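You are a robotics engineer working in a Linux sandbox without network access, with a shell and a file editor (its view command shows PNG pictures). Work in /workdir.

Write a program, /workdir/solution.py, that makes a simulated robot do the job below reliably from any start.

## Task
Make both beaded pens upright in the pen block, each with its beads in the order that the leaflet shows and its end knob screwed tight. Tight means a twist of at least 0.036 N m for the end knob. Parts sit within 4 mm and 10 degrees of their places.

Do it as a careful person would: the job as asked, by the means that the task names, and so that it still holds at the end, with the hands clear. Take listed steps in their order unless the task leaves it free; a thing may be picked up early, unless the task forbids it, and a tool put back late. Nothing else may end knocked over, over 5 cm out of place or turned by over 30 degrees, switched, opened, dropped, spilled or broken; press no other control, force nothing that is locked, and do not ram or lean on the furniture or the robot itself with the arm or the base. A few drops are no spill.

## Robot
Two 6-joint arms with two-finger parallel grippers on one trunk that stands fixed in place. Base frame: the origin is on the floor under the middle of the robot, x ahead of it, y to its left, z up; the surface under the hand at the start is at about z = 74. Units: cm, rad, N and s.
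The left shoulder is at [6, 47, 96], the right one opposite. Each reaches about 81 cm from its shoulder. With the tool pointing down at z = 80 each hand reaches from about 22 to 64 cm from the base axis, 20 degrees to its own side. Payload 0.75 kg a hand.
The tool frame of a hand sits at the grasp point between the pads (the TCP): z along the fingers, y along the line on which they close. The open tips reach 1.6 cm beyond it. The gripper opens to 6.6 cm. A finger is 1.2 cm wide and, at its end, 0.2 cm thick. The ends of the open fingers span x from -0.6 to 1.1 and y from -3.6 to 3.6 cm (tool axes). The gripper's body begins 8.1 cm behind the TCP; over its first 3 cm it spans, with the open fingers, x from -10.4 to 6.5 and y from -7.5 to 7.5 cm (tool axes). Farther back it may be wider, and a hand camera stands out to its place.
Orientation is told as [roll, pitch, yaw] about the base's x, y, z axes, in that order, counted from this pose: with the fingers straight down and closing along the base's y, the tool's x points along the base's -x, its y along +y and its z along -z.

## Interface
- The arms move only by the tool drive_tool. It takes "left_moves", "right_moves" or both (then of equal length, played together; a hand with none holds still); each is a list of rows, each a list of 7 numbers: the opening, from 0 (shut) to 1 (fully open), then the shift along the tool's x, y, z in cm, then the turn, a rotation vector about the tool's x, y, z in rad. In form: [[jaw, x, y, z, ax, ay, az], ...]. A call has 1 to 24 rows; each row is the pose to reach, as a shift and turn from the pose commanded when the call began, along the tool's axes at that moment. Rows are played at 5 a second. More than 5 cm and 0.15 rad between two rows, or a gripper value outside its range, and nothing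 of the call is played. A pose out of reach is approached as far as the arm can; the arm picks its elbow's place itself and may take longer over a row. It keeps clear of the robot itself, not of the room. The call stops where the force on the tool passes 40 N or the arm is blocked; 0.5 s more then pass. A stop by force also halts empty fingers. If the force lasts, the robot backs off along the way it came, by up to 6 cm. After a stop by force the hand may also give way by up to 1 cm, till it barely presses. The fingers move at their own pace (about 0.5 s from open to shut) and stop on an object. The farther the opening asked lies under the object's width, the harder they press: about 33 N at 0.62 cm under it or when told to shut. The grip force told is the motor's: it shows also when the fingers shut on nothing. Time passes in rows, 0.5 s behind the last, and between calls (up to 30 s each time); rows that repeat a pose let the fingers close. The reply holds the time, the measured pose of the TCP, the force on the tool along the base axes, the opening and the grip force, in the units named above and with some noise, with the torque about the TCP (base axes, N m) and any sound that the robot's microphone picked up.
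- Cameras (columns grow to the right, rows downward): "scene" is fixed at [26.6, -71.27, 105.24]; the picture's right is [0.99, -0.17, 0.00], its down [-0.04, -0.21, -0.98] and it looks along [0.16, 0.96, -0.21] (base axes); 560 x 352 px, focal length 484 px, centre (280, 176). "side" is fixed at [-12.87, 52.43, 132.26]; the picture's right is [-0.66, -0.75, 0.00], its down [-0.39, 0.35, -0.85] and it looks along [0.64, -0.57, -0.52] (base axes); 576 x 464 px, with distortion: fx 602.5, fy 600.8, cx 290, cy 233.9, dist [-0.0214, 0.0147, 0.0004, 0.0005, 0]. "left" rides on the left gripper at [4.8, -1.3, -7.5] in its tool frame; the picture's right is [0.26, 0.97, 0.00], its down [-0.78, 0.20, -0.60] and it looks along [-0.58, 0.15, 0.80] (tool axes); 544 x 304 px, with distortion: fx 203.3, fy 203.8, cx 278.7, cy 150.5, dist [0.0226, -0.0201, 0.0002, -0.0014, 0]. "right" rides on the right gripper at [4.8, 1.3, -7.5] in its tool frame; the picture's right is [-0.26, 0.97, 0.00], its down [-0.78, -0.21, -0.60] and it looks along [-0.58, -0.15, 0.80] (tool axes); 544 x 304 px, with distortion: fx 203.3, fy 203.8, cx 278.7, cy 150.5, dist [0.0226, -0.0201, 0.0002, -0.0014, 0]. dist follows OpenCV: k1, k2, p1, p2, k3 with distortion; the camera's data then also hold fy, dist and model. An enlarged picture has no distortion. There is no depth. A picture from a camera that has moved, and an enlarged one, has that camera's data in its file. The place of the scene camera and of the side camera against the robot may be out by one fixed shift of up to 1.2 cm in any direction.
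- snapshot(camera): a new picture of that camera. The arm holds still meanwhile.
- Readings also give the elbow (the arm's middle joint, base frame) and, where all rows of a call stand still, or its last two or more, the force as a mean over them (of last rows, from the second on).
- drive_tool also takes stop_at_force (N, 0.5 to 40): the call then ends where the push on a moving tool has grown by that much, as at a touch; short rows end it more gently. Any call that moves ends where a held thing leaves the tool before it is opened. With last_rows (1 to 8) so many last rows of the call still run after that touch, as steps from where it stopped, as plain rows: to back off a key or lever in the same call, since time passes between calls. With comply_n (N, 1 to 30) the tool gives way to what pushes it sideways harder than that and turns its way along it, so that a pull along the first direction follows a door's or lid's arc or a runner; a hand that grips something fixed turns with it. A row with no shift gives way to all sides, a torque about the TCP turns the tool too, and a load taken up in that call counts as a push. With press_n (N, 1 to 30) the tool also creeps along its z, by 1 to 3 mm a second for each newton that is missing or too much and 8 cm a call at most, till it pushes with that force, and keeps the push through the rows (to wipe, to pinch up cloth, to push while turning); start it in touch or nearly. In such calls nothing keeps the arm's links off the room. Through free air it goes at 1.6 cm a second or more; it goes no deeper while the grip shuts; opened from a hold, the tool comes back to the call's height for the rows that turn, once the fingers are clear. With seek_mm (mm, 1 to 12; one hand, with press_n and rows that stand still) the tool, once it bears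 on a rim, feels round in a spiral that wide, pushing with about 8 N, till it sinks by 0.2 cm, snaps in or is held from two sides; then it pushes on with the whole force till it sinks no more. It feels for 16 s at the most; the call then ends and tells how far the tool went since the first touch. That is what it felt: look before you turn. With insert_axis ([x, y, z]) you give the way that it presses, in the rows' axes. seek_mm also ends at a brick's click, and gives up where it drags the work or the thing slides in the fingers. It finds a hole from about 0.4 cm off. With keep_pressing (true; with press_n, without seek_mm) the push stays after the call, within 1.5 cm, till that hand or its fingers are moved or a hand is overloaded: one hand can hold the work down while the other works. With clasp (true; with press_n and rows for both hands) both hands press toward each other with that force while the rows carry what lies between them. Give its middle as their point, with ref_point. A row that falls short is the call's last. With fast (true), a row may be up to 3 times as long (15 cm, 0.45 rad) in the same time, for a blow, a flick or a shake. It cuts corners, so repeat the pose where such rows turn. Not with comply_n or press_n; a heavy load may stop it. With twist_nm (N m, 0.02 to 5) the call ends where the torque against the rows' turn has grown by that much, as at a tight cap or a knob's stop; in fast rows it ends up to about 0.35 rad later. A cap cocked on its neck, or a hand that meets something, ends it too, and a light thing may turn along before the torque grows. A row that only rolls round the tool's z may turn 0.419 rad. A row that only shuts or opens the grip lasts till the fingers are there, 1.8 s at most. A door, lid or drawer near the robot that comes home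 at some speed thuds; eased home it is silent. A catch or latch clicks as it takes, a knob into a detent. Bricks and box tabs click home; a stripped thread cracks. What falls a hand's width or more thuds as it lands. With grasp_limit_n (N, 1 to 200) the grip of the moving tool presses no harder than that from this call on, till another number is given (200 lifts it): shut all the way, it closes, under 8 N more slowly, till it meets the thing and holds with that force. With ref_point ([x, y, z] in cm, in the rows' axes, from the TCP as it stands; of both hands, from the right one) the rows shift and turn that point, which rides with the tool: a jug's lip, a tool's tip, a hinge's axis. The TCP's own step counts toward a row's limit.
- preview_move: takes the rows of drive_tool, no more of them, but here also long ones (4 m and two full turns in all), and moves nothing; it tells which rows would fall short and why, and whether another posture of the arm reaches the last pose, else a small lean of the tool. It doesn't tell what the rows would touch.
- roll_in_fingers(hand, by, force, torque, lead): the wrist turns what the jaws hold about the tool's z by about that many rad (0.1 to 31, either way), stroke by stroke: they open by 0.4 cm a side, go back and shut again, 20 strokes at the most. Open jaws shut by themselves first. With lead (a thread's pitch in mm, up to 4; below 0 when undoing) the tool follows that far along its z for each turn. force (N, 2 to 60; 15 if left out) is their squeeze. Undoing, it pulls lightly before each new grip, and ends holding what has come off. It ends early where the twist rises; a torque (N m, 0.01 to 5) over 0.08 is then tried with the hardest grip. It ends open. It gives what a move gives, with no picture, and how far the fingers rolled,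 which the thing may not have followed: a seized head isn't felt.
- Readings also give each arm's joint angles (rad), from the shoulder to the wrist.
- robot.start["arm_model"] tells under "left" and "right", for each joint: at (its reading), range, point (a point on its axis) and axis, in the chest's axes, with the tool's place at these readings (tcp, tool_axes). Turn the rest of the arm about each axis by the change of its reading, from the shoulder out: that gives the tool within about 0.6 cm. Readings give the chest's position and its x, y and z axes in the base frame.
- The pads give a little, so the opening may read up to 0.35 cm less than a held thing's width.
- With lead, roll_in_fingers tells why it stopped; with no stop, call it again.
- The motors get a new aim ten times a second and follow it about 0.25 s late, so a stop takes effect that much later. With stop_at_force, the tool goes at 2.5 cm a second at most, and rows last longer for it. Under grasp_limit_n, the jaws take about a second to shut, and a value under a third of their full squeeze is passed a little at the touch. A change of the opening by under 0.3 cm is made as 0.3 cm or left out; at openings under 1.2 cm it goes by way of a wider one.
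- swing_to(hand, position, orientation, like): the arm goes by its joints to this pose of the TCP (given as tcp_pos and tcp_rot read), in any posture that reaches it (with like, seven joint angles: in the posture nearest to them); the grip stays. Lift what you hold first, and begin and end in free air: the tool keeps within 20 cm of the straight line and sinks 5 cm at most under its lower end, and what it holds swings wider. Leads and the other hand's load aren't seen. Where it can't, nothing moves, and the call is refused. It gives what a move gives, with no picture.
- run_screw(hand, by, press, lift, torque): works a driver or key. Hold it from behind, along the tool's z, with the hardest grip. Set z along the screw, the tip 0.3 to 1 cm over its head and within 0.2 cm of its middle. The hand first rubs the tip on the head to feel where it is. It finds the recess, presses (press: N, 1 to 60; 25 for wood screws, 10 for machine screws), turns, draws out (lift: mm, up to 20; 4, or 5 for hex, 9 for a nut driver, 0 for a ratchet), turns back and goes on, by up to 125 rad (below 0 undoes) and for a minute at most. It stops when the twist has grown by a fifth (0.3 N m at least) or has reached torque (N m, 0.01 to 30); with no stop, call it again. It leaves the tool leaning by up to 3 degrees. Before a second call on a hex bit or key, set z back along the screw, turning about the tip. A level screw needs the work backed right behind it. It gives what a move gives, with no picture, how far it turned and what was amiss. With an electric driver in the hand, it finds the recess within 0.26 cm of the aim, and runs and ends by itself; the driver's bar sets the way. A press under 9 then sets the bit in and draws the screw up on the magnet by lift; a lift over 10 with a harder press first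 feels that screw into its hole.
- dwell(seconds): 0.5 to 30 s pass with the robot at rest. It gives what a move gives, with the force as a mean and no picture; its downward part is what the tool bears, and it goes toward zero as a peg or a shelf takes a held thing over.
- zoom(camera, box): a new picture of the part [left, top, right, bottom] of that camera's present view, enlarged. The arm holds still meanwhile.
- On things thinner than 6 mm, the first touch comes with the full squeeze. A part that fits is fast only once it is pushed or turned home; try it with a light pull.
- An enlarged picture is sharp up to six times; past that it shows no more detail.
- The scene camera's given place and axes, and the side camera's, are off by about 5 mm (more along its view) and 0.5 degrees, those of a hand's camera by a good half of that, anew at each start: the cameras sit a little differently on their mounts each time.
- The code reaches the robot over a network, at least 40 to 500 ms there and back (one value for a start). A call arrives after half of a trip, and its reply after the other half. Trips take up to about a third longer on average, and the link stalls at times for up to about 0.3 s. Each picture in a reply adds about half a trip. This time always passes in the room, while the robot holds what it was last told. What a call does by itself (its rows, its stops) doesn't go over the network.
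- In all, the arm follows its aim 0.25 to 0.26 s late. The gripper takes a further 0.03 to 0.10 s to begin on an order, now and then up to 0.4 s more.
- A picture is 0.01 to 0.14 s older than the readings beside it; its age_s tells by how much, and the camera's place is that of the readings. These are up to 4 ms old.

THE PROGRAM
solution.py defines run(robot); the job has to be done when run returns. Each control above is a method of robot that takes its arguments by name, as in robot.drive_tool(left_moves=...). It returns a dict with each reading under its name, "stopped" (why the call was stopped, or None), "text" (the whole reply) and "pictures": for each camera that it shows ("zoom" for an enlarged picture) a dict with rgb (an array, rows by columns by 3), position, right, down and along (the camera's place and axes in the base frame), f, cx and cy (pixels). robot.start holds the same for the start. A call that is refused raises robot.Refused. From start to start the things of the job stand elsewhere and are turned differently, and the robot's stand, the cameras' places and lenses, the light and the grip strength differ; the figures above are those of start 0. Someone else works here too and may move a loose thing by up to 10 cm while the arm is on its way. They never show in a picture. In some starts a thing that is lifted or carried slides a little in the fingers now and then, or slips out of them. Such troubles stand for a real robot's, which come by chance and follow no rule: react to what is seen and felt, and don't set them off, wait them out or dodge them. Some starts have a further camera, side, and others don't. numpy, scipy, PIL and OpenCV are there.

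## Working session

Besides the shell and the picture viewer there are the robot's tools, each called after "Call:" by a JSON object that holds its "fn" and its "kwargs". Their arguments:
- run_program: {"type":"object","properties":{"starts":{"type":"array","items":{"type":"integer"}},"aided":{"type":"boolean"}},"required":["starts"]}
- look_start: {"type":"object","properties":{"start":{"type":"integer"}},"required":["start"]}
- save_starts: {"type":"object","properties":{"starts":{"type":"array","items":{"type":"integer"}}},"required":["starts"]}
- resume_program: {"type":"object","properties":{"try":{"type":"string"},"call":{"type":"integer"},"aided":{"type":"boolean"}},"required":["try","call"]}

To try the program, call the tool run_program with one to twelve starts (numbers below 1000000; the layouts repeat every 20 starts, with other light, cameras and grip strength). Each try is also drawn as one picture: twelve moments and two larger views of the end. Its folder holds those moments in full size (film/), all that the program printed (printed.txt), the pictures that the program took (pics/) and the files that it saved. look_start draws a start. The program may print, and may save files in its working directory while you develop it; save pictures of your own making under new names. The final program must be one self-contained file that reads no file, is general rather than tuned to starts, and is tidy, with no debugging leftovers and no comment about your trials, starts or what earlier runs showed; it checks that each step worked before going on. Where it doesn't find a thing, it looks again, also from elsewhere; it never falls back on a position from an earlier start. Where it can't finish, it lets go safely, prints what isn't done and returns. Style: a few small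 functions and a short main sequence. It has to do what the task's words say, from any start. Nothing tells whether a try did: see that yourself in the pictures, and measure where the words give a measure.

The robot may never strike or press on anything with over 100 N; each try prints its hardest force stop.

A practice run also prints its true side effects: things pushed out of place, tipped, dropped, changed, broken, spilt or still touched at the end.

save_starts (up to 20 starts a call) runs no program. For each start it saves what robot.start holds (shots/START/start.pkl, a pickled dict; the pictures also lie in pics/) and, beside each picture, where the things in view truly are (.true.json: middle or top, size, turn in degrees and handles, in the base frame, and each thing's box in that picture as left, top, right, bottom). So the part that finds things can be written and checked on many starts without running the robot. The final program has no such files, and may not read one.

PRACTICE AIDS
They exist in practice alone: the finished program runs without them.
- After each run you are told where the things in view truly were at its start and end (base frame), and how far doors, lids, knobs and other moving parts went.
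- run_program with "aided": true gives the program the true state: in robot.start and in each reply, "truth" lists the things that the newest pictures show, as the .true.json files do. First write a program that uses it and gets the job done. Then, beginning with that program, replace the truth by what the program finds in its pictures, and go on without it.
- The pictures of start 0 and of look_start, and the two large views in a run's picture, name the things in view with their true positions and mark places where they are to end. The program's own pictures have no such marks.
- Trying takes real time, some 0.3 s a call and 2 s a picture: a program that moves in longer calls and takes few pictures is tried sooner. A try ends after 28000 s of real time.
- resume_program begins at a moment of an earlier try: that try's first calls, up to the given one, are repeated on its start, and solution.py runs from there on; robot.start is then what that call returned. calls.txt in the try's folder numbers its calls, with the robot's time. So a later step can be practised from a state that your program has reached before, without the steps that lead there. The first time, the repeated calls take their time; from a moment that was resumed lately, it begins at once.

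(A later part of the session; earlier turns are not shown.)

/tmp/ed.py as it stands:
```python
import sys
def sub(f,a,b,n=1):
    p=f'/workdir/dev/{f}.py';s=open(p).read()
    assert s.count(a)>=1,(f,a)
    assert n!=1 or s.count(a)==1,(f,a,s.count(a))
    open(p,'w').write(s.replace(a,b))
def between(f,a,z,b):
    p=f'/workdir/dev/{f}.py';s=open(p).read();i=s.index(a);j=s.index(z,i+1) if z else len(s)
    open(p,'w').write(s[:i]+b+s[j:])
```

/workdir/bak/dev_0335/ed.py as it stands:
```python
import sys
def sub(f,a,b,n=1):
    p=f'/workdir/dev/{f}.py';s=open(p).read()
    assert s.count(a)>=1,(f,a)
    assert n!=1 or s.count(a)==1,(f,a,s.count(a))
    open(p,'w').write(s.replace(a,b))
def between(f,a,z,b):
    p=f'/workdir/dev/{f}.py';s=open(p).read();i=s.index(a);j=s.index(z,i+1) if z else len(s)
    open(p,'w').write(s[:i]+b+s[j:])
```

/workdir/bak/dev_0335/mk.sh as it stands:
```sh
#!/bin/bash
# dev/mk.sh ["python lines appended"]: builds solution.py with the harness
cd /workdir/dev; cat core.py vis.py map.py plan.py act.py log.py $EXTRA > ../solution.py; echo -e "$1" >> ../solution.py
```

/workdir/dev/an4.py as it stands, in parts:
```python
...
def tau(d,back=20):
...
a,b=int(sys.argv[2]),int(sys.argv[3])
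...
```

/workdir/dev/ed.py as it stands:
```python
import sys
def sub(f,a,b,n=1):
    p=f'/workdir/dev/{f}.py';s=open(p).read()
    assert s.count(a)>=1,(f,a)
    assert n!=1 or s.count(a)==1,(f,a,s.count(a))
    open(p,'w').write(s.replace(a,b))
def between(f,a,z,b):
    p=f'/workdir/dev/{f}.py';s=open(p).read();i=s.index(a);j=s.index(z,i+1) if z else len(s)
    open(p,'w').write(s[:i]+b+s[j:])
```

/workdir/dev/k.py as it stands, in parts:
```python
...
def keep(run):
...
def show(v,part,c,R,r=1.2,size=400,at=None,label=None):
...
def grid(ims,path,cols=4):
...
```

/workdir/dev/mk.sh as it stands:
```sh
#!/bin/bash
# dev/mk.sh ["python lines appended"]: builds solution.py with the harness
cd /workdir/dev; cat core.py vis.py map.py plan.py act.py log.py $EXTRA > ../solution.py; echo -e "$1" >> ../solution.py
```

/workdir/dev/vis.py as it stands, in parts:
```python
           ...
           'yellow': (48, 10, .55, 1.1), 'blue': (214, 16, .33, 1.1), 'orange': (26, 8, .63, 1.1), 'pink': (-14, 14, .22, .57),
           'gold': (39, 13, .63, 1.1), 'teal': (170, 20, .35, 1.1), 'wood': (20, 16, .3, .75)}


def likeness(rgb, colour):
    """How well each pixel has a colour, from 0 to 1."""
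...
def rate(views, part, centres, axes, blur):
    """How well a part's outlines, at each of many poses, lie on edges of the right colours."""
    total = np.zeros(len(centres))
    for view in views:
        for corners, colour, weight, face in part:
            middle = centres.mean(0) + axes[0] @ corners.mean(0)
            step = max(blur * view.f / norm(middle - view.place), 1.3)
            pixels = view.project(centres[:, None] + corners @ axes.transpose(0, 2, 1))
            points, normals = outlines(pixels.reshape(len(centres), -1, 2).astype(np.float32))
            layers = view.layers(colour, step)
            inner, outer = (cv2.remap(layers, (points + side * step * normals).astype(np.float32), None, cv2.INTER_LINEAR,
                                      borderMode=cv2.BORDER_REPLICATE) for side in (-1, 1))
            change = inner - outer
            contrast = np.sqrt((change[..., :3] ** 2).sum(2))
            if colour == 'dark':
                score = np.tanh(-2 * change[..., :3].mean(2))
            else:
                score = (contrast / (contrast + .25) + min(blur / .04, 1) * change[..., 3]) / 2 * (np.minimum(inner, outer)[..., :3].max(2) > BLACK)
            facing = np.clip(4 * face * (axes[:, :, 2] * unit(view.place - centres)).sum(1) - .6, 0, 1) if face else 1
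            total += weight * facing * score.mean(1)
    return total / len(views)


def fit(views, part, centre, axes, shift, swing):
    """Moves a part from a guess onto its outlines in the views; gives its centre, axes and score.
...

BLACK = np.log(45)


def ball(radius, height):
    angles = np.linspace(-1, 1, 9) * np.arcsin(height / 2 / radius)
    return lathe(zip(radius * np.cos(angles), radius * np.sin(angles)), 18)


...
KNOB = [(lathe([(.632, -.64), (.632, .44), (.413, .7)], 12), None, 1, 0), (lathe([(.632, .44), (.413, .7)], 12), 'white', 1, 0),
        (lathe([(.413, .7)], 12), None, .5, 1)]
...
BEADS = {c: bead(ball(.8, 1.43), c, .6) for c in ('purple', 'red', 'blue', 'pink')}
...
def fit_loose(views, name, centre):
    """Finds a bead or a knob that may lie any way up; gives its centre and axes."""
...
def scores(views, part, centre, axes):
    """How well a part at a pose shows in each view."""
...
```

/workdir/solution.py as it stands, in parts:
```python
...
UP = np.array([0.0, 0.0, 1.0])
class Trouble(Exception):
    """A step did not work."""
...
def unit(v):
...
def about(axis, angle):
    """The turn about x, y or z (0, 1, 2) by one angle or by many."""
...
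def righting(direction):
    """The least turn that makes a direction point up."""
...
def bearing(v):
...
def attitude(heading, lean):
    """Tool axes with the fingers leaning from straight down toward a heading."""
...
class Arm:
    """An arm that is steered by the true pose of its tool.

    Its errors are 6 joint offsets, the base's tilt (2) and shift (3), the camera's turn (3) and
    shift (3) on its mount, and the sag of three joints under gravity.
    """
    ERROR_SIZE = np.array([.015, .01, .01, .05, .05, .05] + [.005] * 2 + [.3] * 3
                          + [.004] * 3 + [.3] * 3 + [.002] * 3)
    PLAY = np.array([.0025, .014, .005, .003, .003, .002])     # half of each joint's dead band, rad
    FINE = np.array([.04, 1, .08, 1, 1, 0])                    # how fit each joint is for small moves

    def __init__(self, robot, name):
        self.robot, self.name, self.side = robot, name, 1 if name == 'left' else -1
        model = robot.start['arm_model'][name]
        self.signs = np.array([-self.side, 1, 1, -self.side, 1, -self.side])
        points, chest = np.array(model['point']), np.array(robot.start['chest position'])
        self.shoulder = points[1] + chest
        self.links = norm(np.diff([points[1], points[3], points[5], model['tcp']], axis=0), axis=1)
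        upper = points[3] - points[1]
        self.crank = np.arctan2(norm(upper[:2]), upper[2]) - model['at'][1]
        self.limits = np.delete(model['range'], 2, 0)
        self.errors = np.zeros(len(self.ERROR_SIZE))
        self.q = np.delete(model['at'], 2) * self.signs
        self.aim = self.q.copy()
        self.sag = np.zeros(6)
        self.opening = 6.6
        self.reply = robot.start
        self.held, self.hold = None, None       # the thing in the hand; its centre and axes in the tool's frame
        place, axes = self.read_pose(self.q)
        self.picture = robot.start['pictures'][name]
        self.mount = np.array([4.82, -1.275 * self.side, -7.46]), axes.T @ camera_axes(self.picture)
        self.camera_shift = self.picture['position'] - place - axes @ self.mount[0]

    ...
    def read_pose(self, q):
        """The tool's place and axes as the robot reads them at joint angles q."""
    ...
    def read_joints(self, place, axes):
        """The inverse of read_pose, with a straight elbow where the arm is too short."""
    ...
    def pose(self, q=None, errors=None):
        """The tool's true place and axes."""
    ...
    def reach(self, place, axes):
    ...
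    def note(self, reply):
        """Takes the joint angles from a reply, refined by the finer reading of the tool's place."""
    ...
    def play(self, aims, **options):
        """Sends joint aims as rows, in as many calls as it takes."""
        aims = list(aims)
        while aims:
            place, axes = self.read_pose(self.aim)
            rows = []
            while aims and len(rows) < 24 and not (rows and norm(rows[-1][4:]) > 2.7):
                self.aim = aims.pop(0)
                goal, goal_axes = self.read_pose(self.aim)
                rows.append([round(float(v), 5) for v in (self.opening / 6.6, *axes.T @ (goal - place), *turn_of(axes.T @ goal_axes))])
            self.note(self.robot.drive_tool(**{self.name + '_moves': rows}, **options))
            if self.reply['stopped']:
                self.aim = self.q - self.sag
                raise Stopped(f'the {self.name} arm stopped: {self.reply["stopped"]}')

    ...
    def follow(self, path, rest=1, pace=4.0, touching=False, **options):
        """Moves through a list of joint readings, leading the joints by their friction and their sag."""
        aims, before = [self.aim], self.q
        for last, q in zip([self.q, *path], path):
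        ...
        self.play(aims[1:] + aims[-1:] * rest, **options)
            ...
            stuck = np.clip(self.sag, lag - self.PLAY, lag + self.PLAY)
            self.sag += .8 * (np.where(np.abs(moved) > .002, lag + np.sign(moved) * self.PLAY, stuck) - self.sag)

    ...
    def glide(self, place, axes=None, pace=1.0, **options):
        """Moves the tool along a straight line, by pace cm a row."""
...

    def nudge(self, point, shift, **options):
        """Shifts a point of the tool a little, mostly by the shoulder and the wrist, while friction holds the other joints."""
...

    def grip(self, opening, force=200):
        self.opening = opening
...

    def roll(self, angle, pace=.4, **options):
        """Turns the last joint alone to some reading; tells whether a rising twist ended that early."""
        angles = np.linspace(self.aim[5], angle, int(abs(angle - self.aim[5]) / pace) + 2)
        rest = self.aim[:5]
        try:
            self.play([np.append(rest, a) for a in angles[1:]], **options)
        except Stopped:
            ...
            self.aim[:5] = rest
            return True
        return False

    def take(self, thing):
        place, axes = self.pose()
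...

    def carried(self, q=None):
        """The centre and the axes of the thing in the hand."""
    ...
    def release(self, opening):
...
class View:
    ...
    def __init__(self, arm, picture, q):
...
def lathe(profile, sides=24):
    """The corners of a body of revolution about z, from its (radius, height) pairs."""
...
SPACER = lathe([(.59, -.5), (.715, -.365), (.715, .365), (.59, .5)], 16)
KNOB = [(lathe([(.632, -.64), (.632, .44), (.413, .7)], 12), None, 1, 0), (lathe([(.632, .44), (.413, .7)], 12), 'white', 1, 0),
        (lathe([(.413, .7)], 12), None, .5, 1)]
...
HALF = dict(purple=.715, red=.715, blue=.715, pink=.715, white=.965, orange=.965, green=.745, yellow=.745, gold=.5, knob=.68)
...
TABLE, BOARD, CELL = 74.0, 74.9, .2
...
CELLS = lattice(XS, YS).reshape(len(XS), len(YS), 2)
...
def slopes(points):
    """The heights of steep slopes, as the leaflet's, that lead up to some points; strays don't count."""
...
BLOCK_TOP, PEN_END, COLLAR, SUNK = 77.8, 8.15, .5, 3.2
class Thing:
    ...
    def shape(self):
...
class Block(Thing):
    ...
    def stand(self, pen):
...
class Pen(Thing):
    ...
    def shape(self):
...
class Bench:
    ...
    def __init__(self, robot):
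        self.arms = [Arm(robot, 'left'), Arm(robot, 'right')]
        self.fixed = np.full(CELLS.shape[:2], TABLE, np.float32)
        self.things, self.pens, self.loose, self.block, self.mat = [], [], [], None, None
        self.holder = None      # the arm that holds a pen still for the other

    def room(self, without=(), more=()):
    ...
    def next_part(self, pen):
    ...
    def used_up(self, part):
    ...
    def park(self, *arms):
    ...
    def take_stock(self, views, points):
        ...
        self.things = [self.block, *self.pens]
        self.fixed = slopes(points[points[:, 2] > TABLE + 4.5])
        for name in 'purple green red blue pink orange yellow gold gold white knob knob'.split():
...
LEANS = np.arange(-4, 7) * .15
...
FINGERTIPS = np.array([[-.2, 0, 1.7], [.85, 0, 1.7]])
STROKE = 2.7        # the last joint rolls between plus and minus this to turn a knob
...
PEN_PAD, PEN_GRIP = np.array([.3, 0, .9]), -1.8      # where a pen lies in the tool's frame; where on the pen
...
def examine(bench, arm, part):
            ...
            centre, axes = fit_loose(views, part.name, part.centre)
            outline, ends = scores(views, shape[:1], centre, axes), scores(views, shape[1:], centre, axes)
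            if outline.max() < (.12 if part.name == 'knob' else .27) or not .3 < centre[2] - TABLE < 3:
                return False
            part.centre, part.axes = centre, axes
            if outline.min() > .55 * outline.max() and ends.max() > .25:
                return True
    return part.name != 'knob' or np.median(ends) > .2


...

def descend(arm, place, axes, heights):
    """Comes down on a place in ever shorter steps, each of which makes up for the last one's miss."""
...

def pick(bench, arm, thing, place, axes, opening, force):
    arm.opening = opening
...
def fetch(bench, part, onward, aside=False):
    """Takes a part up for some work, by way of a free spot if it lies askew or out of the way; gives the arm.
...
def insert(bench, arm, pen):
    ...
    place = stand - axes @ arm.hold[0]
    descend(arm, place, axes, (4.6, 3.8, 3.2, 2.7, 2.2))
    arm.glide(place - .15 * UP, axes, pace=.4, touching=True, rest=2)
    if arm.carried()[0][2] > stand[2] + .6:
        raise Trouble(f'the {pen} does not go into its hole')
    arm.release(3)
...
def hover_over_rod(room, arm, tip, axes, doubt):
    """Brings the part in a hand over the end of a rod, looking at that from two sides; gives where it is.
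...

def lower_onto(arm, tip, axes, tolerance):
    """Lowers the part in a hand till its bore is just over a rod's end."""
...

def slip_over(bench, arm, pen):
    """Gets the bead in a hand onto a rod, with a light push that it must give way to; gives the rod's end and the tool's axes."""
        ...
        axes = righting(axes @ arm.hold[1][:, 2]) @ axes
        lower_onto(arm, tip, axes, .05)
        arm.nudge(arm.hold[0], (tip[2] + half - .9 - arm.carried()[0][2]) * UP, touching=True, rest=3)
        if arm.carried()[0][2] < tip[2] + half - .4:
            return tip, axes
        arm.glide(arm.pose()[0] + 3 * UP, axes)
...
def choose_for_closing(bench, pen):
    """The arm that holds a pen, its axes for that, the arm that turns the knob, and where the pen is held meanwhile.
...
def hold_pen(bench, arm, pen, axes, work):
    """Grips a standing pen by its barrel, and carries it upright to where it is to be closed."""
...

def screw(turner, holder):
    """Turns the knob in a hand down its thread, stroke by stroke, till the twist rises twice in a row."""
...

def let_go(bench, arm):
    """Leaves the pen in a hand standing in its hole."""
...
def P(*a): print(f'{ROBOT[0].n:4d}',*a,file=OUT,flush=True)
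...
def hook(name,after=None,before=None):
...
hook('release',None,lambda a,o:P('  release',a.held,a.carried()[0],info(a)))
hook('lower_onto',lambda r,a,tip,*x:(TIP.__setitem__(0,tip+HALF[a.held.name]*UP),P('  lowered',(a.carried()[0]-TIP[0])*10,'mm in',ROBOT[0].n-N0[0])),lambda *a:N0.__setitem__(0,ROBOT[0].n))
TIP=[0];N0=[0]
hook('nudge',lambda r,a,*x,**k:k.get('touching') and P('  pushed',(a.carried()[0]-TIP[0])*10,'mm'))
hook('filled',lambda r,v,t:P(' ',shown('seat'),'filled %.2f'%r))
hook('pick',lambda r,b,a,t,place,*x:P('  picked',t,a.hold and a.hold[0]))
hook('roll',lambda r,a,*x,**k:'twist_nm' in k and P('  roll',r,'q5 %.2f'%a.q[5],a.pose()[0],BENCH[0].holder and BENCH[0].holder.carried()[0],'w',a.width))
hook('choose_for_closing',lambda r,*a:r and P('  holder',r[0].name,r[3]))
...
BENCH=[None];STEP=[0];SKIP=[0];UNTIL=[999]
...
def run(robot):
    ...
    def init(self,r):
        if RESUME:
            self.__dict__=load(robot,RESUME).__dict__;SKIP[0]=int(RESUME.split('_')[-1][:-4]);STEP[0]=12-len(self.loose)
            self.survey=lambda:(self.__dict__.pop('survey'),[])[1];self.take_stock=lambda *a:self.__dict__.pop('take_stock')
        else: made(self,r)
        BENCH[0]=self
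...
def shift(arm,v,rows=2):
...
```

```bash
cd /workdir; ls runs/033_start5; grep -rhi "twist\|torque" runs/0[12]*/printed.txt runs/0[12]*/*.txt 2>/dev/null | cut -c1-220 | sort | uniq -c | sort -rn | head -12; cat dev/e12.py dev/e13.py | cut -c1-260
```

```text
calls.txt
ck_1.pkl
ck_14.pkl
ck_15.pkl
ck_16.pkl
ck_17.pkl
ck_18.pkl
ck_19.pkl
ck_20.pkl
ck_21.pkl
ck_22.pkl
ck_23.pkl
ck_24.pkl
ck_25.pkl
ck_26.pkl
film
film.png
keep.pkl
log.txt
pics
printed.txt
sheet0.jpg
sheet1.jpg
sheet2.jpg
sheet3.jpg
sheet4.jpg
solution.py
      2 the left arm stopped: stopped in row 16 (left hand): the torque grew by the amount asked; the commanded pose is now the measured one
      2 11 [38.8   4.51 91.27] -0.02 [-6.8, 9.0, -0.1] [-0.25, -0.2, 0.01] [-0.01, -0.03, 0.22] 1.16 14.3 [([38.8, 4.4, 83.5], 76.0), ([38.8, 4.5, 91.8], -20.0)] ["left joints allow a turn about the tool's z of: [2.967, -2.967]"
      2 (20, 0.08) [38.55  4.38 91.6 ] -1.457 -1.457 -0.05 0.1 0.92 22.0 [([38.6, 4.4, 83.5], 67.0), ([38.6, 4.4, 91.7], -30.0)] ['stopped in row 3 (left hand): the torque grew by the amount ']
      2 (12, 0.06) [38.65  4.39 91.7 ] -1.419 -1.419 -0.04 0.12 0.98 19.2 [([38.7, 4.4, 83.4], 69.0), ([38.6, 4.4, 91.7], -27.0)] ['stopped in row 3 (left hand): the torque grew by the amount ']
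      2 (12, 0.04) [38.71  4.43 91.8 ] 0.733 0.733 -0.05 0.23 1.12 13.8 [([38.7, 4.4, 83.4], 77.0), ([38.7, 4.3, 91.6], -20.0)] ['stopped in row 21 (left hand): the torque grew by the amount']
      2 (12, 0.04) [38.66  4.4  91.69] -1.475 -1.475 -0.08 0.14 1.0 18.5 [([38.7, 4.4, 83.4], 72.0), ([38.7, 4.4, 91.7], -22.0)] ['stopped in row 2 (left hand): the torque grew by the amount ']
def run(robot):
    robot=Rec(robot)
    try: main(robot)
    finally: flush()
def main(robot):
    S=load(robot,'/workdir/runs/023_start17/ck_held.pkl');L,Rr=arms=S['arms'];top=S['top'];hc,hR=S['held'];A=S['A']
    def T(k,see=True):
        r=L.reply;X=[t for t in truth(robot,('right',)) if t['centre'][2]>80] if see else []
        print(k,L.pose()[0]+L.pose()[1]@hc,L.q[5].round(3),L.aim[5].round(3),r['left_moment'][2],r['right_moment'][2],L.width,r['left_grip_force'],[(t['centre'],t['yaw']) for t in X],[s for s in r['text'].split('\n') if not s.startswith(('left','right_','chest
    def roll(to,rest=1,pace=.4,**o):
        n=int(abs(to-L.aim[5])/pace)+1;rows=[[L.jaw,0,0,0,0,0,float(x)] for x in np.linspace(0,to-L.aim[5],n+1)[1:]]
        L.aim=L.aim.copy();L.aim[5]=to
        L.note(robot.drive_tool(left_moves=rows+rows[-1:]*rest,**o))
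        if L.reply['stopped']: L.aim=L.q.copy()
    print(L.q,L.aim)
    for k in range(11):
        L.grip(2.4);roll(-1.5,0);L.grip(0,grasp_limit_n=12);roll(1.5,3);T(k,k%3==1)
    save(robot,'near',S)
    for g in(12,12,33):
      L.grip(2.4);roll(-1.5,0);L.grip(0,grasp_limit_n=g)
      for a in np.arange(-1.2,1.6,.3): roll(a,3);T(g)
def run(robot):
    robot=Rec(robot)
    try: main(robot)
    finally: flush()
def main(robot):
    S=load(robot,'/workdir/runs/025_start17/ck_near.pkl');L,Rr=arms=S['arms'];top=S['top'];hc,hR=S['held'];A=S['A']
    print(hc)
    def T(k,see=True):
        r=L.reply;X=[t for t in truth(robot,('right',)) if t['centre'][2]>80] if see else []
        print(k,L.pose()[0],L.q[5].round(3),L.aim[5].round(3),r['left_moment'][2],r['right_moment'][2],L.width,r['left_grip_force'],[(t['centre'],t['yaw']) for t in X],[s[:60] for s in r['text'].split('\n') if not s.startswith(('left','right_','chest','time'))
    def roll(to,rest=1,pace=.4,**o):
        n=int(abs(to-L.aim[5])/pace)+1;rows=[[L.jaw,0,0,0,0,0,float(x)] for x in np.linspace(0,to-L.aim[5],n+1)[1:]]
        L.aim=L.aim.copy();L.aim[5]=to
        L.note(robot.drive_tool(left_moves=rows+rows[-1:]*rest,**o))
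        if L.reply['stopped']: L.aim=L.q.copy()
    L.grip(3);roll(-1.5,0);A=L.pose()[1];g=np.array([38.7,4.25,91.6])-A[:,2]*1.0
    L.glide(g+[0,0,2.5],A);L.glide(g+[0,0,1],A,rest=1);L.glide(g+[0,0,.4],A,rest=1);L.glide(g,A,rest=1);T('at')
    for g,tw in((12,.04),(12,.04),(12,.06),(20,.08),(20,.12),(33,.2),(33,None),(33,None)):
      L.grip(2.4);roll(-1.5,0);L.grip(0,grasp_limit_n=g);T('gripped',0)
      roll(.9,0,.12,**({'twist_nm':tw} if tw else {}));T((g,tw))
      M=[]
      for k in range(4): L.note(robot.dwell(seconds=1));M.append(L.reply['left_moment'][2])
      print('   ',M,L.q[5])
```

```bash
cd /workdir; sed -n '/== 26/,$p' runs/033_start8/log.txt | cut -c1-170 | head -24;  sed -n '/== 26/,$p' runs/033_start5/log.txt | cut -c1-170 | head -28
```

```text
 451 == 26 t=846 close pink pen
 451   holder left None
 455   #89 knob [ 46.25 -20.41  74.67] moved [-0.01  0.15 -0.09] tilt 0 sc [0.53 0.74] body [0.16 0.19]
 465   grip r [ 46.29 -20.4   76.1 ] lean 0.01 w 1.18 F [-2.7 -2.4 -0.8]
 466   picked knob [-0.02  0.    1.44]
 478   grip l [ 36.15 -11.23  81.31] lean 1.34 w 1.07 F [-3.7  6.2  4.2]
 478   #91 fit [ 36.51 -11.96  82.66] moved [ 0.3  -0.11 -0.05] tilt 3 sc [0.97 0.73]
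 479   #93 held hold [-1.57  0.01  0.39] was [-1.5   0.    0.46] turned 1.9 sc 0.94 w 1.07
 484   #94 held hold [-0.65 -0.15  2.42] was [-0.02  0.    1.44] turned 30.9 sc 0.71 w 1.18
 484   #95 hover_over_rod [ 36.44 -12.35  90.93] moved [ 0.   -0.    0.04] tilt 1 sc [0.84 0.84]
 517   lowered [-0.05 -0.72  3.33] mm in 33
 517 RECOVER <run_path>.Trouble: the knob does not come to rest over the rod
 518 END t=957
 536 == 26 t=968 close pink pen
 536   holder left None
 540   #100 knob [36.46 -8.34 74.72] moved [ 0.18  0.06 -0.12] tilt 0 sc [0.73 0.76] body [0.26 0.22]
 547   grip r [35.65 -8.24 75.93] lean 0.76 w 1.15 F [-2.9 -7.9  4.7]
 548   picked knob [0.23 0.   1.44]
 556   release knob [28.1   4.04 74.83] r [28.52  3.34 76.04] lean 0.75 w 1.15 F [-0.3 -0.9  3. ]
 562   #102 knob [28.13  4.04 74.75] moved [0.02 0.   0.11] tilt 1 sc [0.87 0.77] body [0.24 0.24]
 571   grip r [28.16  4.19 76.  ] lean 0.01 w 1.18 F [-1.3 -2.8 -0.2]
 572   picked knob [-0.13  0.    1.25]
 586   grip l [42.04 -6.16 81.47] lean 1.35 w 1.05 F [-2.6  2.9  4. ]
 586   #104 fit [42.55 -6.54 82.77] moved [-0.17  0.31  0.02] tilt 3 sc [0.85 0.77]
 587   #106 held hold [-1.47  0.04  0.27] was [-1.41  0.    0.32] turned 0.2 sc 1.04 w 1.05
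 592   #107 held hold [-0.06 -0.01  1.28] was [-0.13  0.    1.25] turned 1.8 sc 0.76 w 1.18
 592   #108 hover_over_rod [42.47 -6.35 90.96] moved [ 0.   -0.   -0.15] tilt 1 sc [0.82 0.84]
 618   lowered [0.01 0.11 2.97] mm in 26
 619   pushed [ 2.01  2.72 -2.35] mm
 621   roll False q5 2.69 [43.1  -6.53 92.21] [42.54 -6.54 82.81] w 1.15
 622 SOUND thud
 629   grip r [42.59 -6.06 92.71] lean 0.03 w 0.0 F [1.4 3.9 0.9]
 629 RECOVER <run_path>.Trouble: the knob is no longer on the rod
 633   release pink pen [42.65 -6.59 82.77] l [42.16 -6.22 81.43] lean 1.35 w 1.05 F [-0.9 -0.1  1.1]
 636   #110 check_standing [42.44 -6.58 82.83] moved [-0.21  0.01  0.06] tilt 1 sc [1.]
 636   holder left None
 642   #111 knob [27.92  4.27 74.84] moved [-0.11  0.27  0.16] tilt 0 sc [0.04 0.04] body [0.02 0.02]
 692 survey 24
 697   #113 knob [61.72 20.36 74.83] moved [ 0.01  0.03 -0.02] tilt 86 sc [0.32 0.42] body [0.12 0.13]
 707   grip l [61.16 20.1  75.89] lean 0.62 w 0.0 F [ 2.3 -1.3 -1.4]
 707   picked knob [-1.44  0.03  0.31]
```

```bash
cd /workdir; cat > dev/t3.py <<'EOF'
from k import *
ims=[]
for run,k in (('033_start8',94),('033_start5',107)):
    label,V,c0,R0,c,R=keep(run)[k];v=V[0]
    near=fit(V,KNOB,c0,R0,.08,[.025,.025,.25]);print(near[0]-c0,near[2],[scores(V,[p],*near[:2]) for p in KNOB],[scores(V,[p],c,R) for p in KNOB])
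    ims+=[show(v,[],c0,R0,1.5,380),show(v,KNOB,*near[:2],1.5,380,c0),show(v,KNOB,c,R,1.5,380,c0)]
grid(ims,'v/a.jpg',3)
EOF
dev/py dev/t3.py
```

```text
[-0.05  0.01 -0.02] 0.581851914525032 [array([0.17]), array([0.26]), array([0.15])] [array([0.23]), array([0.37]), array([0.11])]
[0.11 0.02 0.03] 0.743460476398468 [array([0.24]), array([0.3]), array([0.2])] [array([0.23]), array([0.31]), array([0.21])]
```

View /workdir/v/a.jpg

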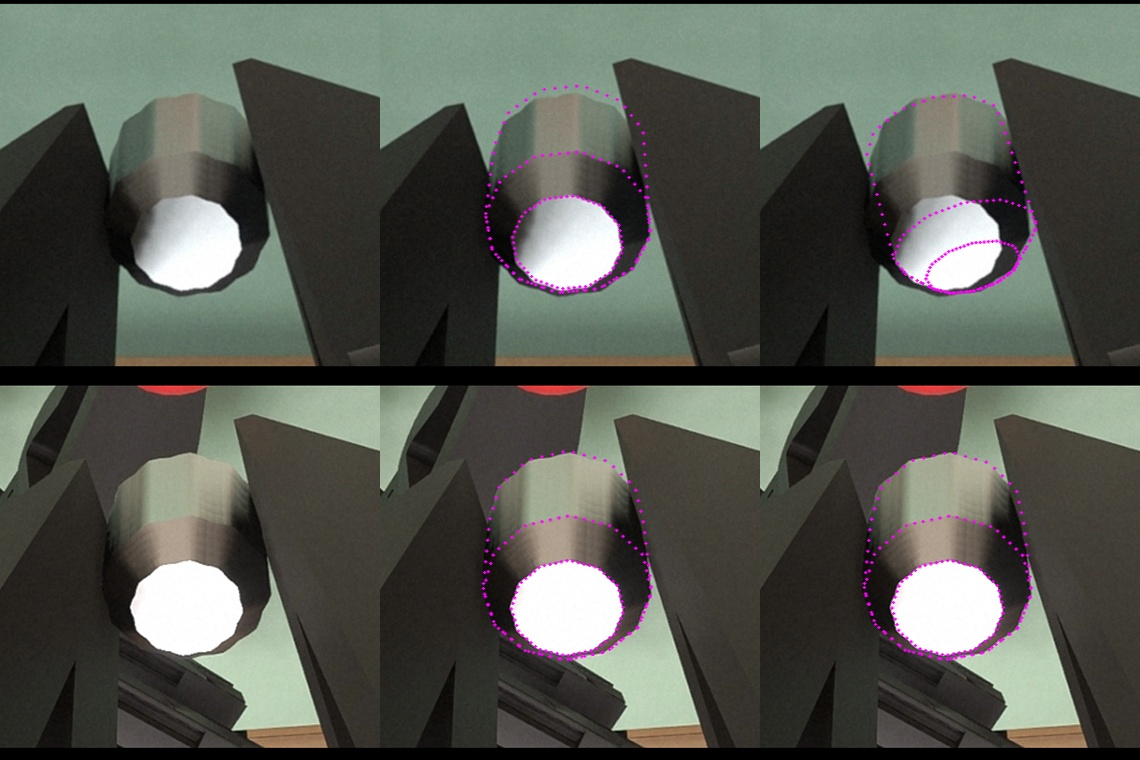

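```bash
cd /workdir; cat > dev/t4.py <<'EOF'
exec(open('/workdir/dev/an4.py').read().split('last=D')[0])
T=np.array([tau(d) for d in D]);print(np.percentile(T[:109],[1,50,99],axis=0),np.percentile(T[109:],[1,50,99],axis=0))
EOF
dev/py dev/t4.py 036_start0; dev/py dev/t4.py 036_start5
cat > dev/t3.py <<'EOF'
from ed import *
sub('vis',"""            if colour == 'dark':
                score = np.tanh(-2 * change[..., :3].mean(2))""","""            if colour in SHADES:
                score = np.tanh(SHADES[colour] * change[..., :3].mean(2))""")
sub('vis',"""'wood': (20, 16, .3, .75)}
""","""'wood': (20, 16, .3, .75)}
SHADES = {'dark': -2, 'bright': 1}
BLACK = np.log(45)
""")
sub('vis',"""BLACK = np.log(45)


def ball""","def ball")
EOF
dev/py dev/t3.py
cat > dev/t3.py <<'EOF'
from k import *
body,cham,top=[p[0] for p in KNOB]
M={'old':KNOB,'b':[(body,None,1,0),(cham,None,1,0),(top,'bright',.7,1)],'bw':[(body,None,1,0),(cham,'white',.7,0),(top,'bright',.7,1)]}
ims=[]
for run in ('033_start8','033_start5'):
  for k,(label,V,c0,R0,c,R) in keep(run).items():
    if label=='knob' or (run,k) in(('033_start8',94),('033_start5',107)):
        out=[]
        for name,m in M.items():
            BEADS['knob']=m
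            f=fit_loose(V,'knob',c0) if label=='knob' else fit(V,m,c0,R0,.3,[.2,.2,.25])[:2]
            out.append(f'{name} {f[0]-c0} t{np.degrees(np.arccos(min(1,f[1][2,2]))):.0f} {scores(V,m,*f)}')
            if name=='b': ims+=[show(v,m,*f,1.5,220,label=str(k)) for v in V[:2]]
        print(run,k,*out,sep=' | ')
grid(ims,'v/a.jpg',6)
EOF
dev/py dev/t3.py
```

```text
[[-0.59 -2.86 -1.23 -0.09 -0.29 -0.07]
 [ 0.02 -0.19 -0.13  0.    0.01 -0.  ]
 [ 0.59  1.83  0.98  0.09  0.3   0.05]] [[-0.62 -0.71 -1.05 -0.09 -0.28 -0.05]
 [ 0.03  0.34  0.11 -0.03 -0.09 -0.  ]
 [ 0.63  1.66  0.92  0.08  0.27  0.04]]
[[-0.66 -3.07 -1.11 -0.1  -0.3  -0.07]
 [-0.01 -0.39 -0.04  0.03 -0.04  0.01]
 [ 0.67  1.79  0.89  0.13  0.29  0.1 ]] [[-0.54 -0.72 -1.13 -0.11 -0.28 -0.04]
 [ 0.02  0.43  0.01 -0.02 -0.01  0.  ]
 [ 0.5   1.49  1.04  0.12  0.3   0.05]]
033_start8 | 89 | old [-0.01  0.15 -0.09] t1 [0.52 0.74] | b [-0.01  0.15 -0.08] t1 [0.6  0.73] | bw [-0.01  0.14 -0.08] t1 [0.56 0.75]
033_start8 | 94 | old [-0.65 -0.02 -0.99] t31 [0.71] | b [0.04 0.01 0.13] t3 [0.89] | bw [0.03 0.01 0.11] t3 [0.88]
033_start5 | 100 | old [ 0.18  0.06 -0.12] t0 [0.72 0.74] | b [ 0.17  0.06 -0.12] t1 [0.82 0.65] | bw [ 0.17  0.06 -0.12] t1 [0.79 0.7 ]
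033_start5 | 102 | old [0.01 0.   0.11] t0 [0.85 0.75] | b [0.02 0.   0.1 ] t1 [0.75 0.81] | bw [0.02 0.01 0.11] t1 [0.8  0.79]
033_start5 | 107 | old [ 0.09 -0.01 -0.03] t4 [0.77] | b [0.1  0.02 0.03] t2 [0.97] | bw [0.11 0.02 0.04] t2 [0.97]
033_start5 | 111 | old [-0.12 -0.   -0.1 ] t0 [0.05 0.04] | b [0.02 0.41 0.07] t0 [0.04 0.04] | bw [-0.09  0.29  0.16] t0 [0.03 0.03]
033_start5 | 113 | old [ 0.45 -0.26 -0.51] t80 [0.36 0.39] | b [ 0.02  0.12 -0.86] t0 [0.31 0.32] | bw [ 0.02  0.12 -0.86] t0 [0.27 0.3 ]
033_start5 | 115 | old [-0.   -0.   -0.03] t87 [0.3  0.44] | b [-0.   -0.   -0.04] t86 [0.24 0.42] | bw [-0.   -0.   -0.03] t87 [0.25 0.41]
033_start5 | 117 | old [ 0.01  0.03 -0.03] t91 [0.49 0.37] | b [-0.09 -0.32 -0.79] t0 [0.41 0.28] | bw [ 0.05 -0.53 -0.97] t0 [0.36 0.29]
033_start5 | 119 | old [-0.07 -0.04 -0.  ] t39 [0.43 0.42] | b [ 0.06 -0.04 -0.02] t64 [0.36 0.41] | bw [ 0.06 -0.04 -0.03] t63 [0.37 0.37]
```

View /workdir/v/a.jpg

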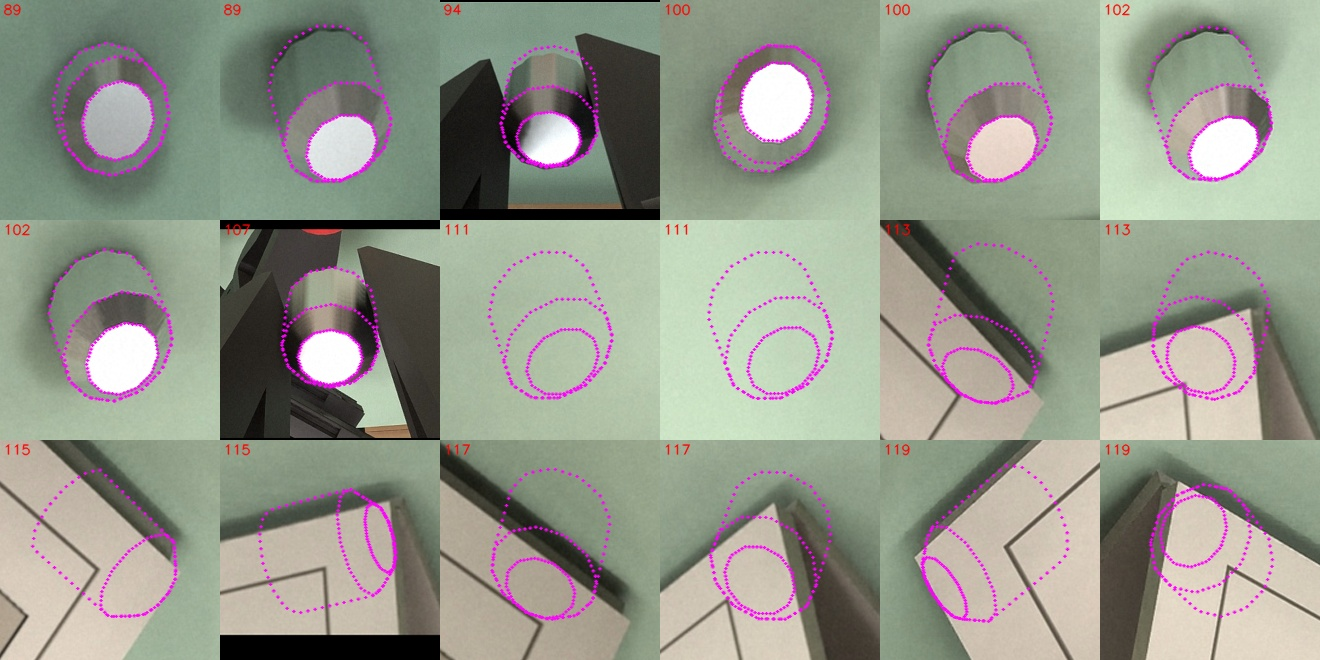

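```bash
cd /workdir; cat > dev/t3.py <<'EOF'
from ed import *
between('vis',"KNOB = [","HOLE =","""KNOB = [(lathe([(.632, -.6), (.632, .44), (.413, .7)], 12), None, 1, 0), (lathe([(.632, .44), (.413, .7)], 12), None, 1, 0),
        (lathe([(.413, .7)], 12), 'bright', .7, 1)]
""")
sub('core',"""    FINE = np.array([.04, 1, .08, 1, 1, 0])                    # how fit each joint is for small moves
""","")
sub('core',"self.aim = self.q - self.sag\n","self.aim = self.q.copy()\n")
sub('core',"self.sag += .8 * (","self.sag += .5 * (")
between('core',"    def nudge(","    def grip(",'''    def shift(self, way, rest=1):
        """Shifts the commanded pose without turning it, which the joints follow most smoothly."""
        place, axes = self.read_pose(self.aim)
        self.play([self.read_joints(place + way, axes)] * (1 + rest))

    def miss(self, point, goal):
        """The way from a point of the tool to a goal."""
        place, axes = self.pose()
        return goal - place - axes @ point

    def bearing_down(self):
        """The force with which the tool rests on something, from the shoulder's torque less its friction."""
        place, axes = self.pose()
        lever = (place - self.links[2] * axes[:, 2] - self.shoulder) / 100
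        torque = np.cross(lever, self.reply[self.name + '_ft_force']) + self.reply[self.name + '_moment']
        return (-torque @ about(2, self.q[0])[:, 1] - 1.8) / norm((place - self.shoulder)[:2] / 100)

    def sink(self, point, goal, force=3.5):
        """Lowers a point of the tool to a goal in short steps, each of which makes up for the last one's miss.

        Tells whether it got there without meeting a force.
        """
        for _ in range(24):
            miss = self.miss(point, goal)
            if miss[2] > -.12:
                return True
            if self.bearing_down() > force:
                break
            self.shift(np.clip(miss * [.7, .7, .5], [-.4, -.4, -.6], [.4, .4, -.18]))
        return False

''')
between('core',"        rest = self.aim[:5]\n","    def take(","""        try:
            self.play([np.append(self.aim[:5], a) for a in angles[1:]], **options)
        except Stopped:
            if 'torque grew' not in self.reply['stopped']:
                raise
            return True
        return False

""")
sub('plan',"        self.fixed = np.full(CELLS.shape[:2], TABLE, np.float32)\n","        self.fixed = np.where(CELLS[..., 0] < 17.4, 84.5, TABLE).astype(np.float32)     # at first, the robot's own body\n")
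sub('plan',"self.fixed = slopes(points[points[:, 2] > TABLE + 4.5])","self.fixed = np.maximum(self.fixed, slopes(points[points[:, 2] > TABLE + 4.5]))")

between('act',"def descend(","def pick(",'''def come_down(arm, point, place, axes, below=0.0, **options):
    """Brings a point of the tool straight down to where it is at a pose, or below; tells whether nothing held it up."""
    arm.follow([arm.reach(place + 1.5 * UP, axes)], pace=1)
    return arm.sink(point, place + axes @ point - below * UP, **options)


def touch_down(arm, place, axes):
    tips = FINGERTIPS.mean(0)
    if not come_down(arm, tips, place, axes) and arm.miss(tips, place + axes @ tips)[2] < -.5:
        raise Trouble(f'the {arm.name} hand has met something on its way down')


''')
sub('act',"""    descend(arm, place, axes, (4.6, 3.8, 3.2, 2.7, 2.2))
    arm.glide(place - .15 * UP, axes, pace=.4, touching=True, rest=2)
    if arm.carried()[0][2] > stand[2] + .6:
""","""    come_down(arm, arm.hold[0] - PEN_END * arm.hold[1][:, 2], place + SUNK * UP, axes, SUNK + .15, force=5)
    if arm.carried()[0][2] > stand[2] + .6:
""")
between('act',"def lower_onto(","def slip_over(","")
sub('act',"""        lower_onto(arm, tip, axes, .05)
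        arm.nudge(arm.hold[0], (tip[2] + half - .9 - arm.carried()[0][2]) * UP, touching=True, rest=3)
        if arm.carried()[0][2] < tip[2] + half - .4:
""","""        if come_down(arm, arm.hold[0], tip + half * UP - axes @ arm.hold[0], axes, .65):
""")
sub('act',"""            outline, ends = scores(views, shape[:1], centre, axes), scores(views, shape[1:], centre, axes)
            if outline.max() < (.12 if part.name == 'knob' else .27) or not .3 < centre[2] - TABLE < 3:
""","""            outline, ends = scores(views, shape[:1], centre, axes), scores(views, shape[1:], centre, axes)
            seen = (outline + ends).mean() > .45 if part.name == 'knob' else outline.max() > .27
            if not seen or not .3 < centre[2] - TABLE < 3:
""")
sub('act',"    return part.name != 'knob' or np.median(ends) > .2\n","    return True\n")
between('act',"def screw(","def let_go(",'''def knob_place(holder, turner, height):
    """The point at some height along the pen that one hand holds, as the other hand last read it."""
    holder.note(turner.reply)
    centre, axes = holder.carried()
    return centre + height * axes[:, 2]


def hangs_on(turner, holder):
    """Pulls lightly on the knob in a hand; tells whether it stays on the pen."""
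    before, aim = turner.carried()[0] - knob_place(holder, turner, 0), turner.aim
    turner.shift(2.2 * UP, rest=2)
    rise = (turner.carried()[0] - knob_place(holder, turner, 0) - before)[2]
    if rise < .3:
        turner.shift(-1.2 * UP)
    return rise < .3


def start_knob(bench, holder, turner):
    """Sets the knob in a hand on the rod, and turns it till its thread has caught."""
    for _ in range(5):
        centre, rod = holder.carried()
        q = turner.reach(centre + 12 * UP, attitude(bearing(centre - turner.shoulder), 0))
        axes = turner.pose(np.append(q[:5], .2 - STROKE))[1]
        tip = hover_over_rod(bench.room(), turner, knob_place(holder, turner, PEN_END), axes, .12)
        upright = righting(unit(tip - centre - PEN_GRIP * rod[:, 2])).T
        place, tool = holder.pose()
        holder.hold = tool.T @ (tip - PEN_END * upright[:, 2] - place), tool.T @ upright
        axes, bore = upright @ axes, turner.hold[0] - HALF['knob'] * turner.hold[1][:, 2]
        if not come_down(turner, bore, tip - axes @ bore, axes, .6, force=2.5):
            turner.roll(STROKE)
            if hangs_on(turner, holder):
                return
        turner.glide(turner.pose()[0] + 2.5 * UP, touching=True)
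    raise Trouble('the knob does not catch its thread')


def screw(turner, holder):
    """Turns a knob down its thread, stroke by stroke, till the twist rises twice in a row."""
    turned, seated, grip = 0, 0, np.array([0, 0, 1.3])
    while seated < 2:
        if turned > 60:
            raise Trouble('the knob does not get tight')
        turner.grip(2.4)
        turner.roll(0 if seated else -STROKE)
        for _ in range(6):
            miss = turner.miss(grip, knob_place(holder, turner, 8.7 - min(turned / 100, .4)))
            if norm(miss * [1, 1, .5]) < .13:
                break
            turner.shift(miss)
        turner.grip(0, 22 if seated else 14)
        if not .9 < turner.width < 1.4:
            raise Trouble('the knob is no longer on the rod')
        before = turner.q[5]
        seated = seated + 1 if turner.roll(STROKE, .12 if seated else .4, twist_nm=.06 if seated else .05) else 0
        turned += turner.q[5] - before


def close(bench, pen):
    knob = bench.next_part(pen)
    holder, axes, turner, work = choose_for_closing(bench, pen)
    fetch(bench, knob, {turner: np.where(LEANS == 0, 0, np.inf)})
    hold_pen(bench, holder, pen, axes, work)
    start_knob(bench, holder, turner)
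    screw(turner, holder)
    turner.release(3)
    turner.glide(turner.pose()[0] + 4 * UP)
    pen.closed = True
    bench.used_up(knob)
    bench.park(turner)
    let_go(bench, holder)


''')
between('log',"hook('lower_onto'","hook('filled'","""STEPS=[]
def sunk(r,a,point,goal,**k):
    P('  sunk',r,a.held,'n',len(STEPS),*(' '.join('%.1f'%x for x in s) +' |' for s in STEPS[-4:]),*(['end',-a.miss(point,goal)*10,'f %.1f'%a.bearing_down()]));GOAL[0]=None
GOAL=[None]
hook('sink',sunk,lambda a,p,g,**k:(STEPS.clear(),GOAL.__setitem__(0,(p,g))))
hook('shift',None,lambda a,*x,**k:GOAL[0] and STEPS.append([*-a.miss(*GOAL[0])*10,a.bearing_down()]))
def rel(t,h): return (t.carried()[0]-h.carried()[0])@h.carried()[1]
hook('hangs_on',lambda r,t,h:P('  hangs',r,rel(t,h),t.pose()[0],h.carried()[0]),lambda t,h:P('  pull',(h.note(t.reply),rel(t,h))[1],t.pose()[0],h.carried()[0]))
""")
sub('log',"""P('  roll',r,'q5 %.2f'%a.q[5],a.pose()[0],BENCH[0].holder and BENCH[0].holder.carried()[0],'w',a.width))""","""P('  roll',r,'q5 %.2f'%a.q[5],(BENCH[0].holder.note(a.reply),rel(a,BENCH[0].holder))[1],'w',a.width,'M',a.reply['left_moment'][2],a.reply['right_moment'][2]))""")
EOF
dev/py dev/t3.py; dev/mk.sh "RESUME='/workdir/runs/033_start5/ck_26.pkl'"; python -c "import ast;ast.parse(open('/workdir/solution.py').read())"; grep -n "descend\|home_in\|nudge\|lower_onto" solution.py
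```

```text
(no output)
```

Call:
{"fn": "resume_program", "kwargs": {"try": "033_start5", "call": 536}}

```text
start 5: the program ran to its end; ended at 1079 s after 54 calls; force stops 0; side effects: bp pink is still touched; bp knob1 is still touched; picture: runs/039_start5/film.png
truly, at the start (base frame, cm): pen block middle [42.8, -10.8, 75.9], turned -89.0 degrees; round bead middle [48.9, -17.7, 74.7], turned 68.0 degrees; spacer bead middle [40.9, -22.4, 75.8], turned -90.0 degrees; large bead middle [30.6, -10.3, 75.0], turned -145.0 degrees; faceted bead middle [36.2, -4.4, 74.7], turned -131.0 degrees; round bead middle [32.3, -27.3, 74.7], turned 169.0 degrees; pen blank middle [43.4, 10.0, 76.2], turned -99.0 degrees; faceted bead middle [50.7, -26.2, 75.6], turned -122.0 degrees; round bead middle [35.3, -14.6, 74.7], turned -149.0 degrees; large bead middle [51.6, -9.4, 75.0], turned -140.0 degrees; spacer bead middle [50.9, -22.4, 75.8], turned -90.0 degrees; round bead middle [61.0, -25.7, 74.7], turned -78.0 degrees; pen blank middle [42.5, 4.4, 76.2], turned -99.0 degrees; end knob middle [29.4, -6.4, 74.7], turned 83.0 degrees; end knob middle [36.6, -8.4, 74.7], turned -83.0 degrees; pen rest middle [46.0, 6.7, 75.0], turned -99.0 degrees
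truly, at the end (base frame, cm): pen block middle [42.7, -10.9, 75.9], turned -88.0 degrees; round bead middle [41.9, -7.4, 83.8], turned -41.0 degrees; spacer bead middle [42.7, -14.9, 88.5], turned 108.0 degrees; large bead middle [41.7, -7.6, 86.4], turned 124.0 degrees; faceted bead middle [41.6, -7.7, 88.1], turned -49.0 degrees; round bead middle [41.4, -7.8, 89.6], turned 35.0 degrees; pen blank middle [42.0, -7.4, 82.7], turned 35.0 degrees; faceted bead middle [42.7, -14.9, 83.9], turned 117.0 degrees; round bead middle [42.7, -14.9, 85.4], turned -122.0 degrees; large bead middle [42.7, -14.9, 87.0], turned 82.0 degrees; spacer bead middle [41.8, -7.5, 85.0], turned -178.0 degrees; round bead middle [42.7, -14.9, 89.6], turned 8.0 degrees; pen blank middle [42.8, -14.9, 82.7], turned 36.0 degrees; end knob middle [29.4, -6.4, 74.7], turned 83.0 degrees; end knob middle [37.1, 6.5, 84.7], turned 60.0 degrees; pen rest middle [46.0, 7.0, 75.0], turned -100.0 degrees
the right arm cannot reach [ 31.6  33.7 109.7]
Not done: the right hand has met something on its way down
```

```bash
cd /workdir; cut -c1-210 runs/039_start5/log.txt
```

```text
 536 == 26 t=0 close pink pen
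 536   holder left None
 540   #0 knob [36.44 -8.34 74.75] moved [ 0.17  0.06 -0.12] tilt 0 sc [0.83 0.67] body [0.27 0.21]
 546   sunk True None n 4 -1.2 0.1 15.1 -0.7 | -0.6 -1.2 8.9 -1.0 | -0.3 -1.1 4.2 -1.3 | 0.2 -0.1 1.8 -1.0 | end [0.26 0.06 0.6 ] f -1.4
 547   grip r [35.68 -8.1  76.07] lean 0.75 w 1.15 F [-3.1 -7.   4.2]
 548   picked knob [0.33 0.   1.5 ]
 556   sunk True knob n 5 0.9 -0.6 6.8 -0.2 | 1.5 0.1 3.6 -0.7 | 1.8 1.4 2.8 -1.1 | 2.4 2.5 3.2 -1.1 | end [0.61 0.47 0.47] f -1.4
 556   release knob [28.06  4.05 74.81] r [28.44  3.36 76.13] lean 0.75 w 1.15 F [4.6 4.5 1.7]
 562   #2 knob [28.07  4.04 74.74] moved [0.02 0.01 0.09] tilt 0 sc [0.77 0.82] body [0.22 0.24]
 568   sunk True None n 4 0.6 -0.2 14.5 -1.0 | 1.1 0.8 10.4 -1.4 | 1.2 0.7 5.5 -0.7 | 0.4 -0.5 1.3 -1.3 | end [-0.02 -0.55 -0.72] f 0.3
 569   grip r [28.04  3.91 75.81] lean 0.01 w 1.21 F [2.2 1.6 4. ]
 570   picked knob [0.14 0.   1.07]
 583   grip l [41.91 -6.04 81.39] lean 1.35 w 1.05 F [-3.8  6.9  5. ]
 583   #4 fit [42.56 -6.53 82.78] moved [-0.17  0.31  0.03] tilt 2 sc [0.85 0.77]
 584   #6 held hold [-1.58  0.05  0.44] was [-1.54  0.    0.48] turned 0.3 sc 1.03 w 1.05
 586   
 586 RECOVER <run_path>.Trouble: the right arm cannot reach [ 31.6  33.7 109.7]
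 590   sunk False knob n 0 end [ -6.12  75.17 100.31] f 23.2
 590 END t=1079
```

```bash
cd /workdir; cat > dev/t3.py <<'EOF'
from ed import *
sub('core',"""            self.note(self.robot.drive_tool(**{self.name + '_moves': rows}, **options))
""","""            reply = self.robot.drive_tool(**{self.name + '_moves': rows}, **options)
            for arm in self.pair:
                arm.note(reply)
""")
sub('core',"    def __init__(self, robot, name):\n        self.robot, self.name, self.side = robot, name, 1 if name == 'left' else -1\n","    def __init__(self, robot, name, pair):\n        self.robot, self.name, self.pair, self.side = robot, name, pair, 1 if name == 'left' else -1\n")
sub('plan',"        self.arms = [Arm(robot, 'left'), Arm(robot, 'right')]\n","        self.arms = []\n        self.arms += [Arm(robot, name, self.arms) for name in ('left', 'right')]\n")
between('act',"def knob_place(","def hangs_on(",'''def on_pen(holder, height):
    """The point at some height along the pen in a hand."""
    centre, axes = holder.carried()
    return centre + height * axes[:, 2]


''')
sub('act',"knob_place(holder, turner, ","on_pen(holder, ",0)
sub('act',"    before, aim = turner.carried()[0] - on_pen(holder, 0), turner.aim\n","    before = turner.carried()[0] - on_pen(holder, 0)\n")
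sub('log',"(h.note(t.reply),rel(t,h))[1]","rel(t,h)")
sub('log',"(BENCH[0].holder.note(a.reply),rel(a,BENCH[0].holder))[1]","rel(a,BENCH[0].holder)")
sub('log',"STEP[0]=12-len(self.loose)\n","STEP[0]=12-len(self.loose)\n            for a in self.arms: a.pair=self.arms\n")
EOF
dev/py dev/t3.py; dev/mk.sh "RESUME='/workdir/runs/033_start5/ck_26.pkl'"; python -c "import ast;ast.parse(open('/workdir/solution.py').read())"
```

```text
(no output)
```

Call:
{"fn": "resume_program", "kwargs": {"try": "033_start5", "call": 536}}

```text
start 5: the program ran to its end; ended at 1944 s after 494 calls; force stops 0; side effects: none; picture: runs/040_start5/film.png
truly, at the start (base frame, cm): pen block middle [42.8, -10.8, 75.9], turned -89.0 degrees; round bead middle [48.9, -17.7, 74.7], turned 68.0 degrees; spacer bead middle [40.9, -22.4, 75.8], turned -90.0 degrees; large bead middle [30.6, -10.3, 75.0], turned -145.0 degrees; faceted bead middle [36.2, -4.4, 74.7], turned -131.0 degrees; round bead middle [32.3, -27.3, 74.7], turned 169.0 degrees; pen blank middle [43.4, 10.0, 76.2], turned -99.0 degrees; faceted bead middle [50.7, -26.2, 75.6], turned -122.0 degrees; round bead middle [35.3, -14.6, 74.7], turned -149.0 degrees; large bead middle [51.6, -9.4, 75.0], turned -140.0 degrees; spacer bead middle [50.9, -22.4, 75.8], turned -90.0 degrees; round bead middle [61.0, -25.7, 74.7], turned -78.0 degrees; pen blank middle [42.5, 4.4, 76.2], turned -99.0 degrees; end knob middle [29.4, -6.4, 74.7], turned 83.0 degrees; end knob middle [36.6, -8.4, 74.7], turned -83.0 degrees; pen rest middle [46.0, 6.7, 75.0], turned -99.0 degrees
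truly, at the end (base frame, cm): 
the right arm stopped: stopped in row 4 (right hand): the held thing left the tool; the commanded pose is now the measured one
the fingers did not close on the knob
the knob is not to be found
the knob is not to be found
Not done: the knob is not to be found
```

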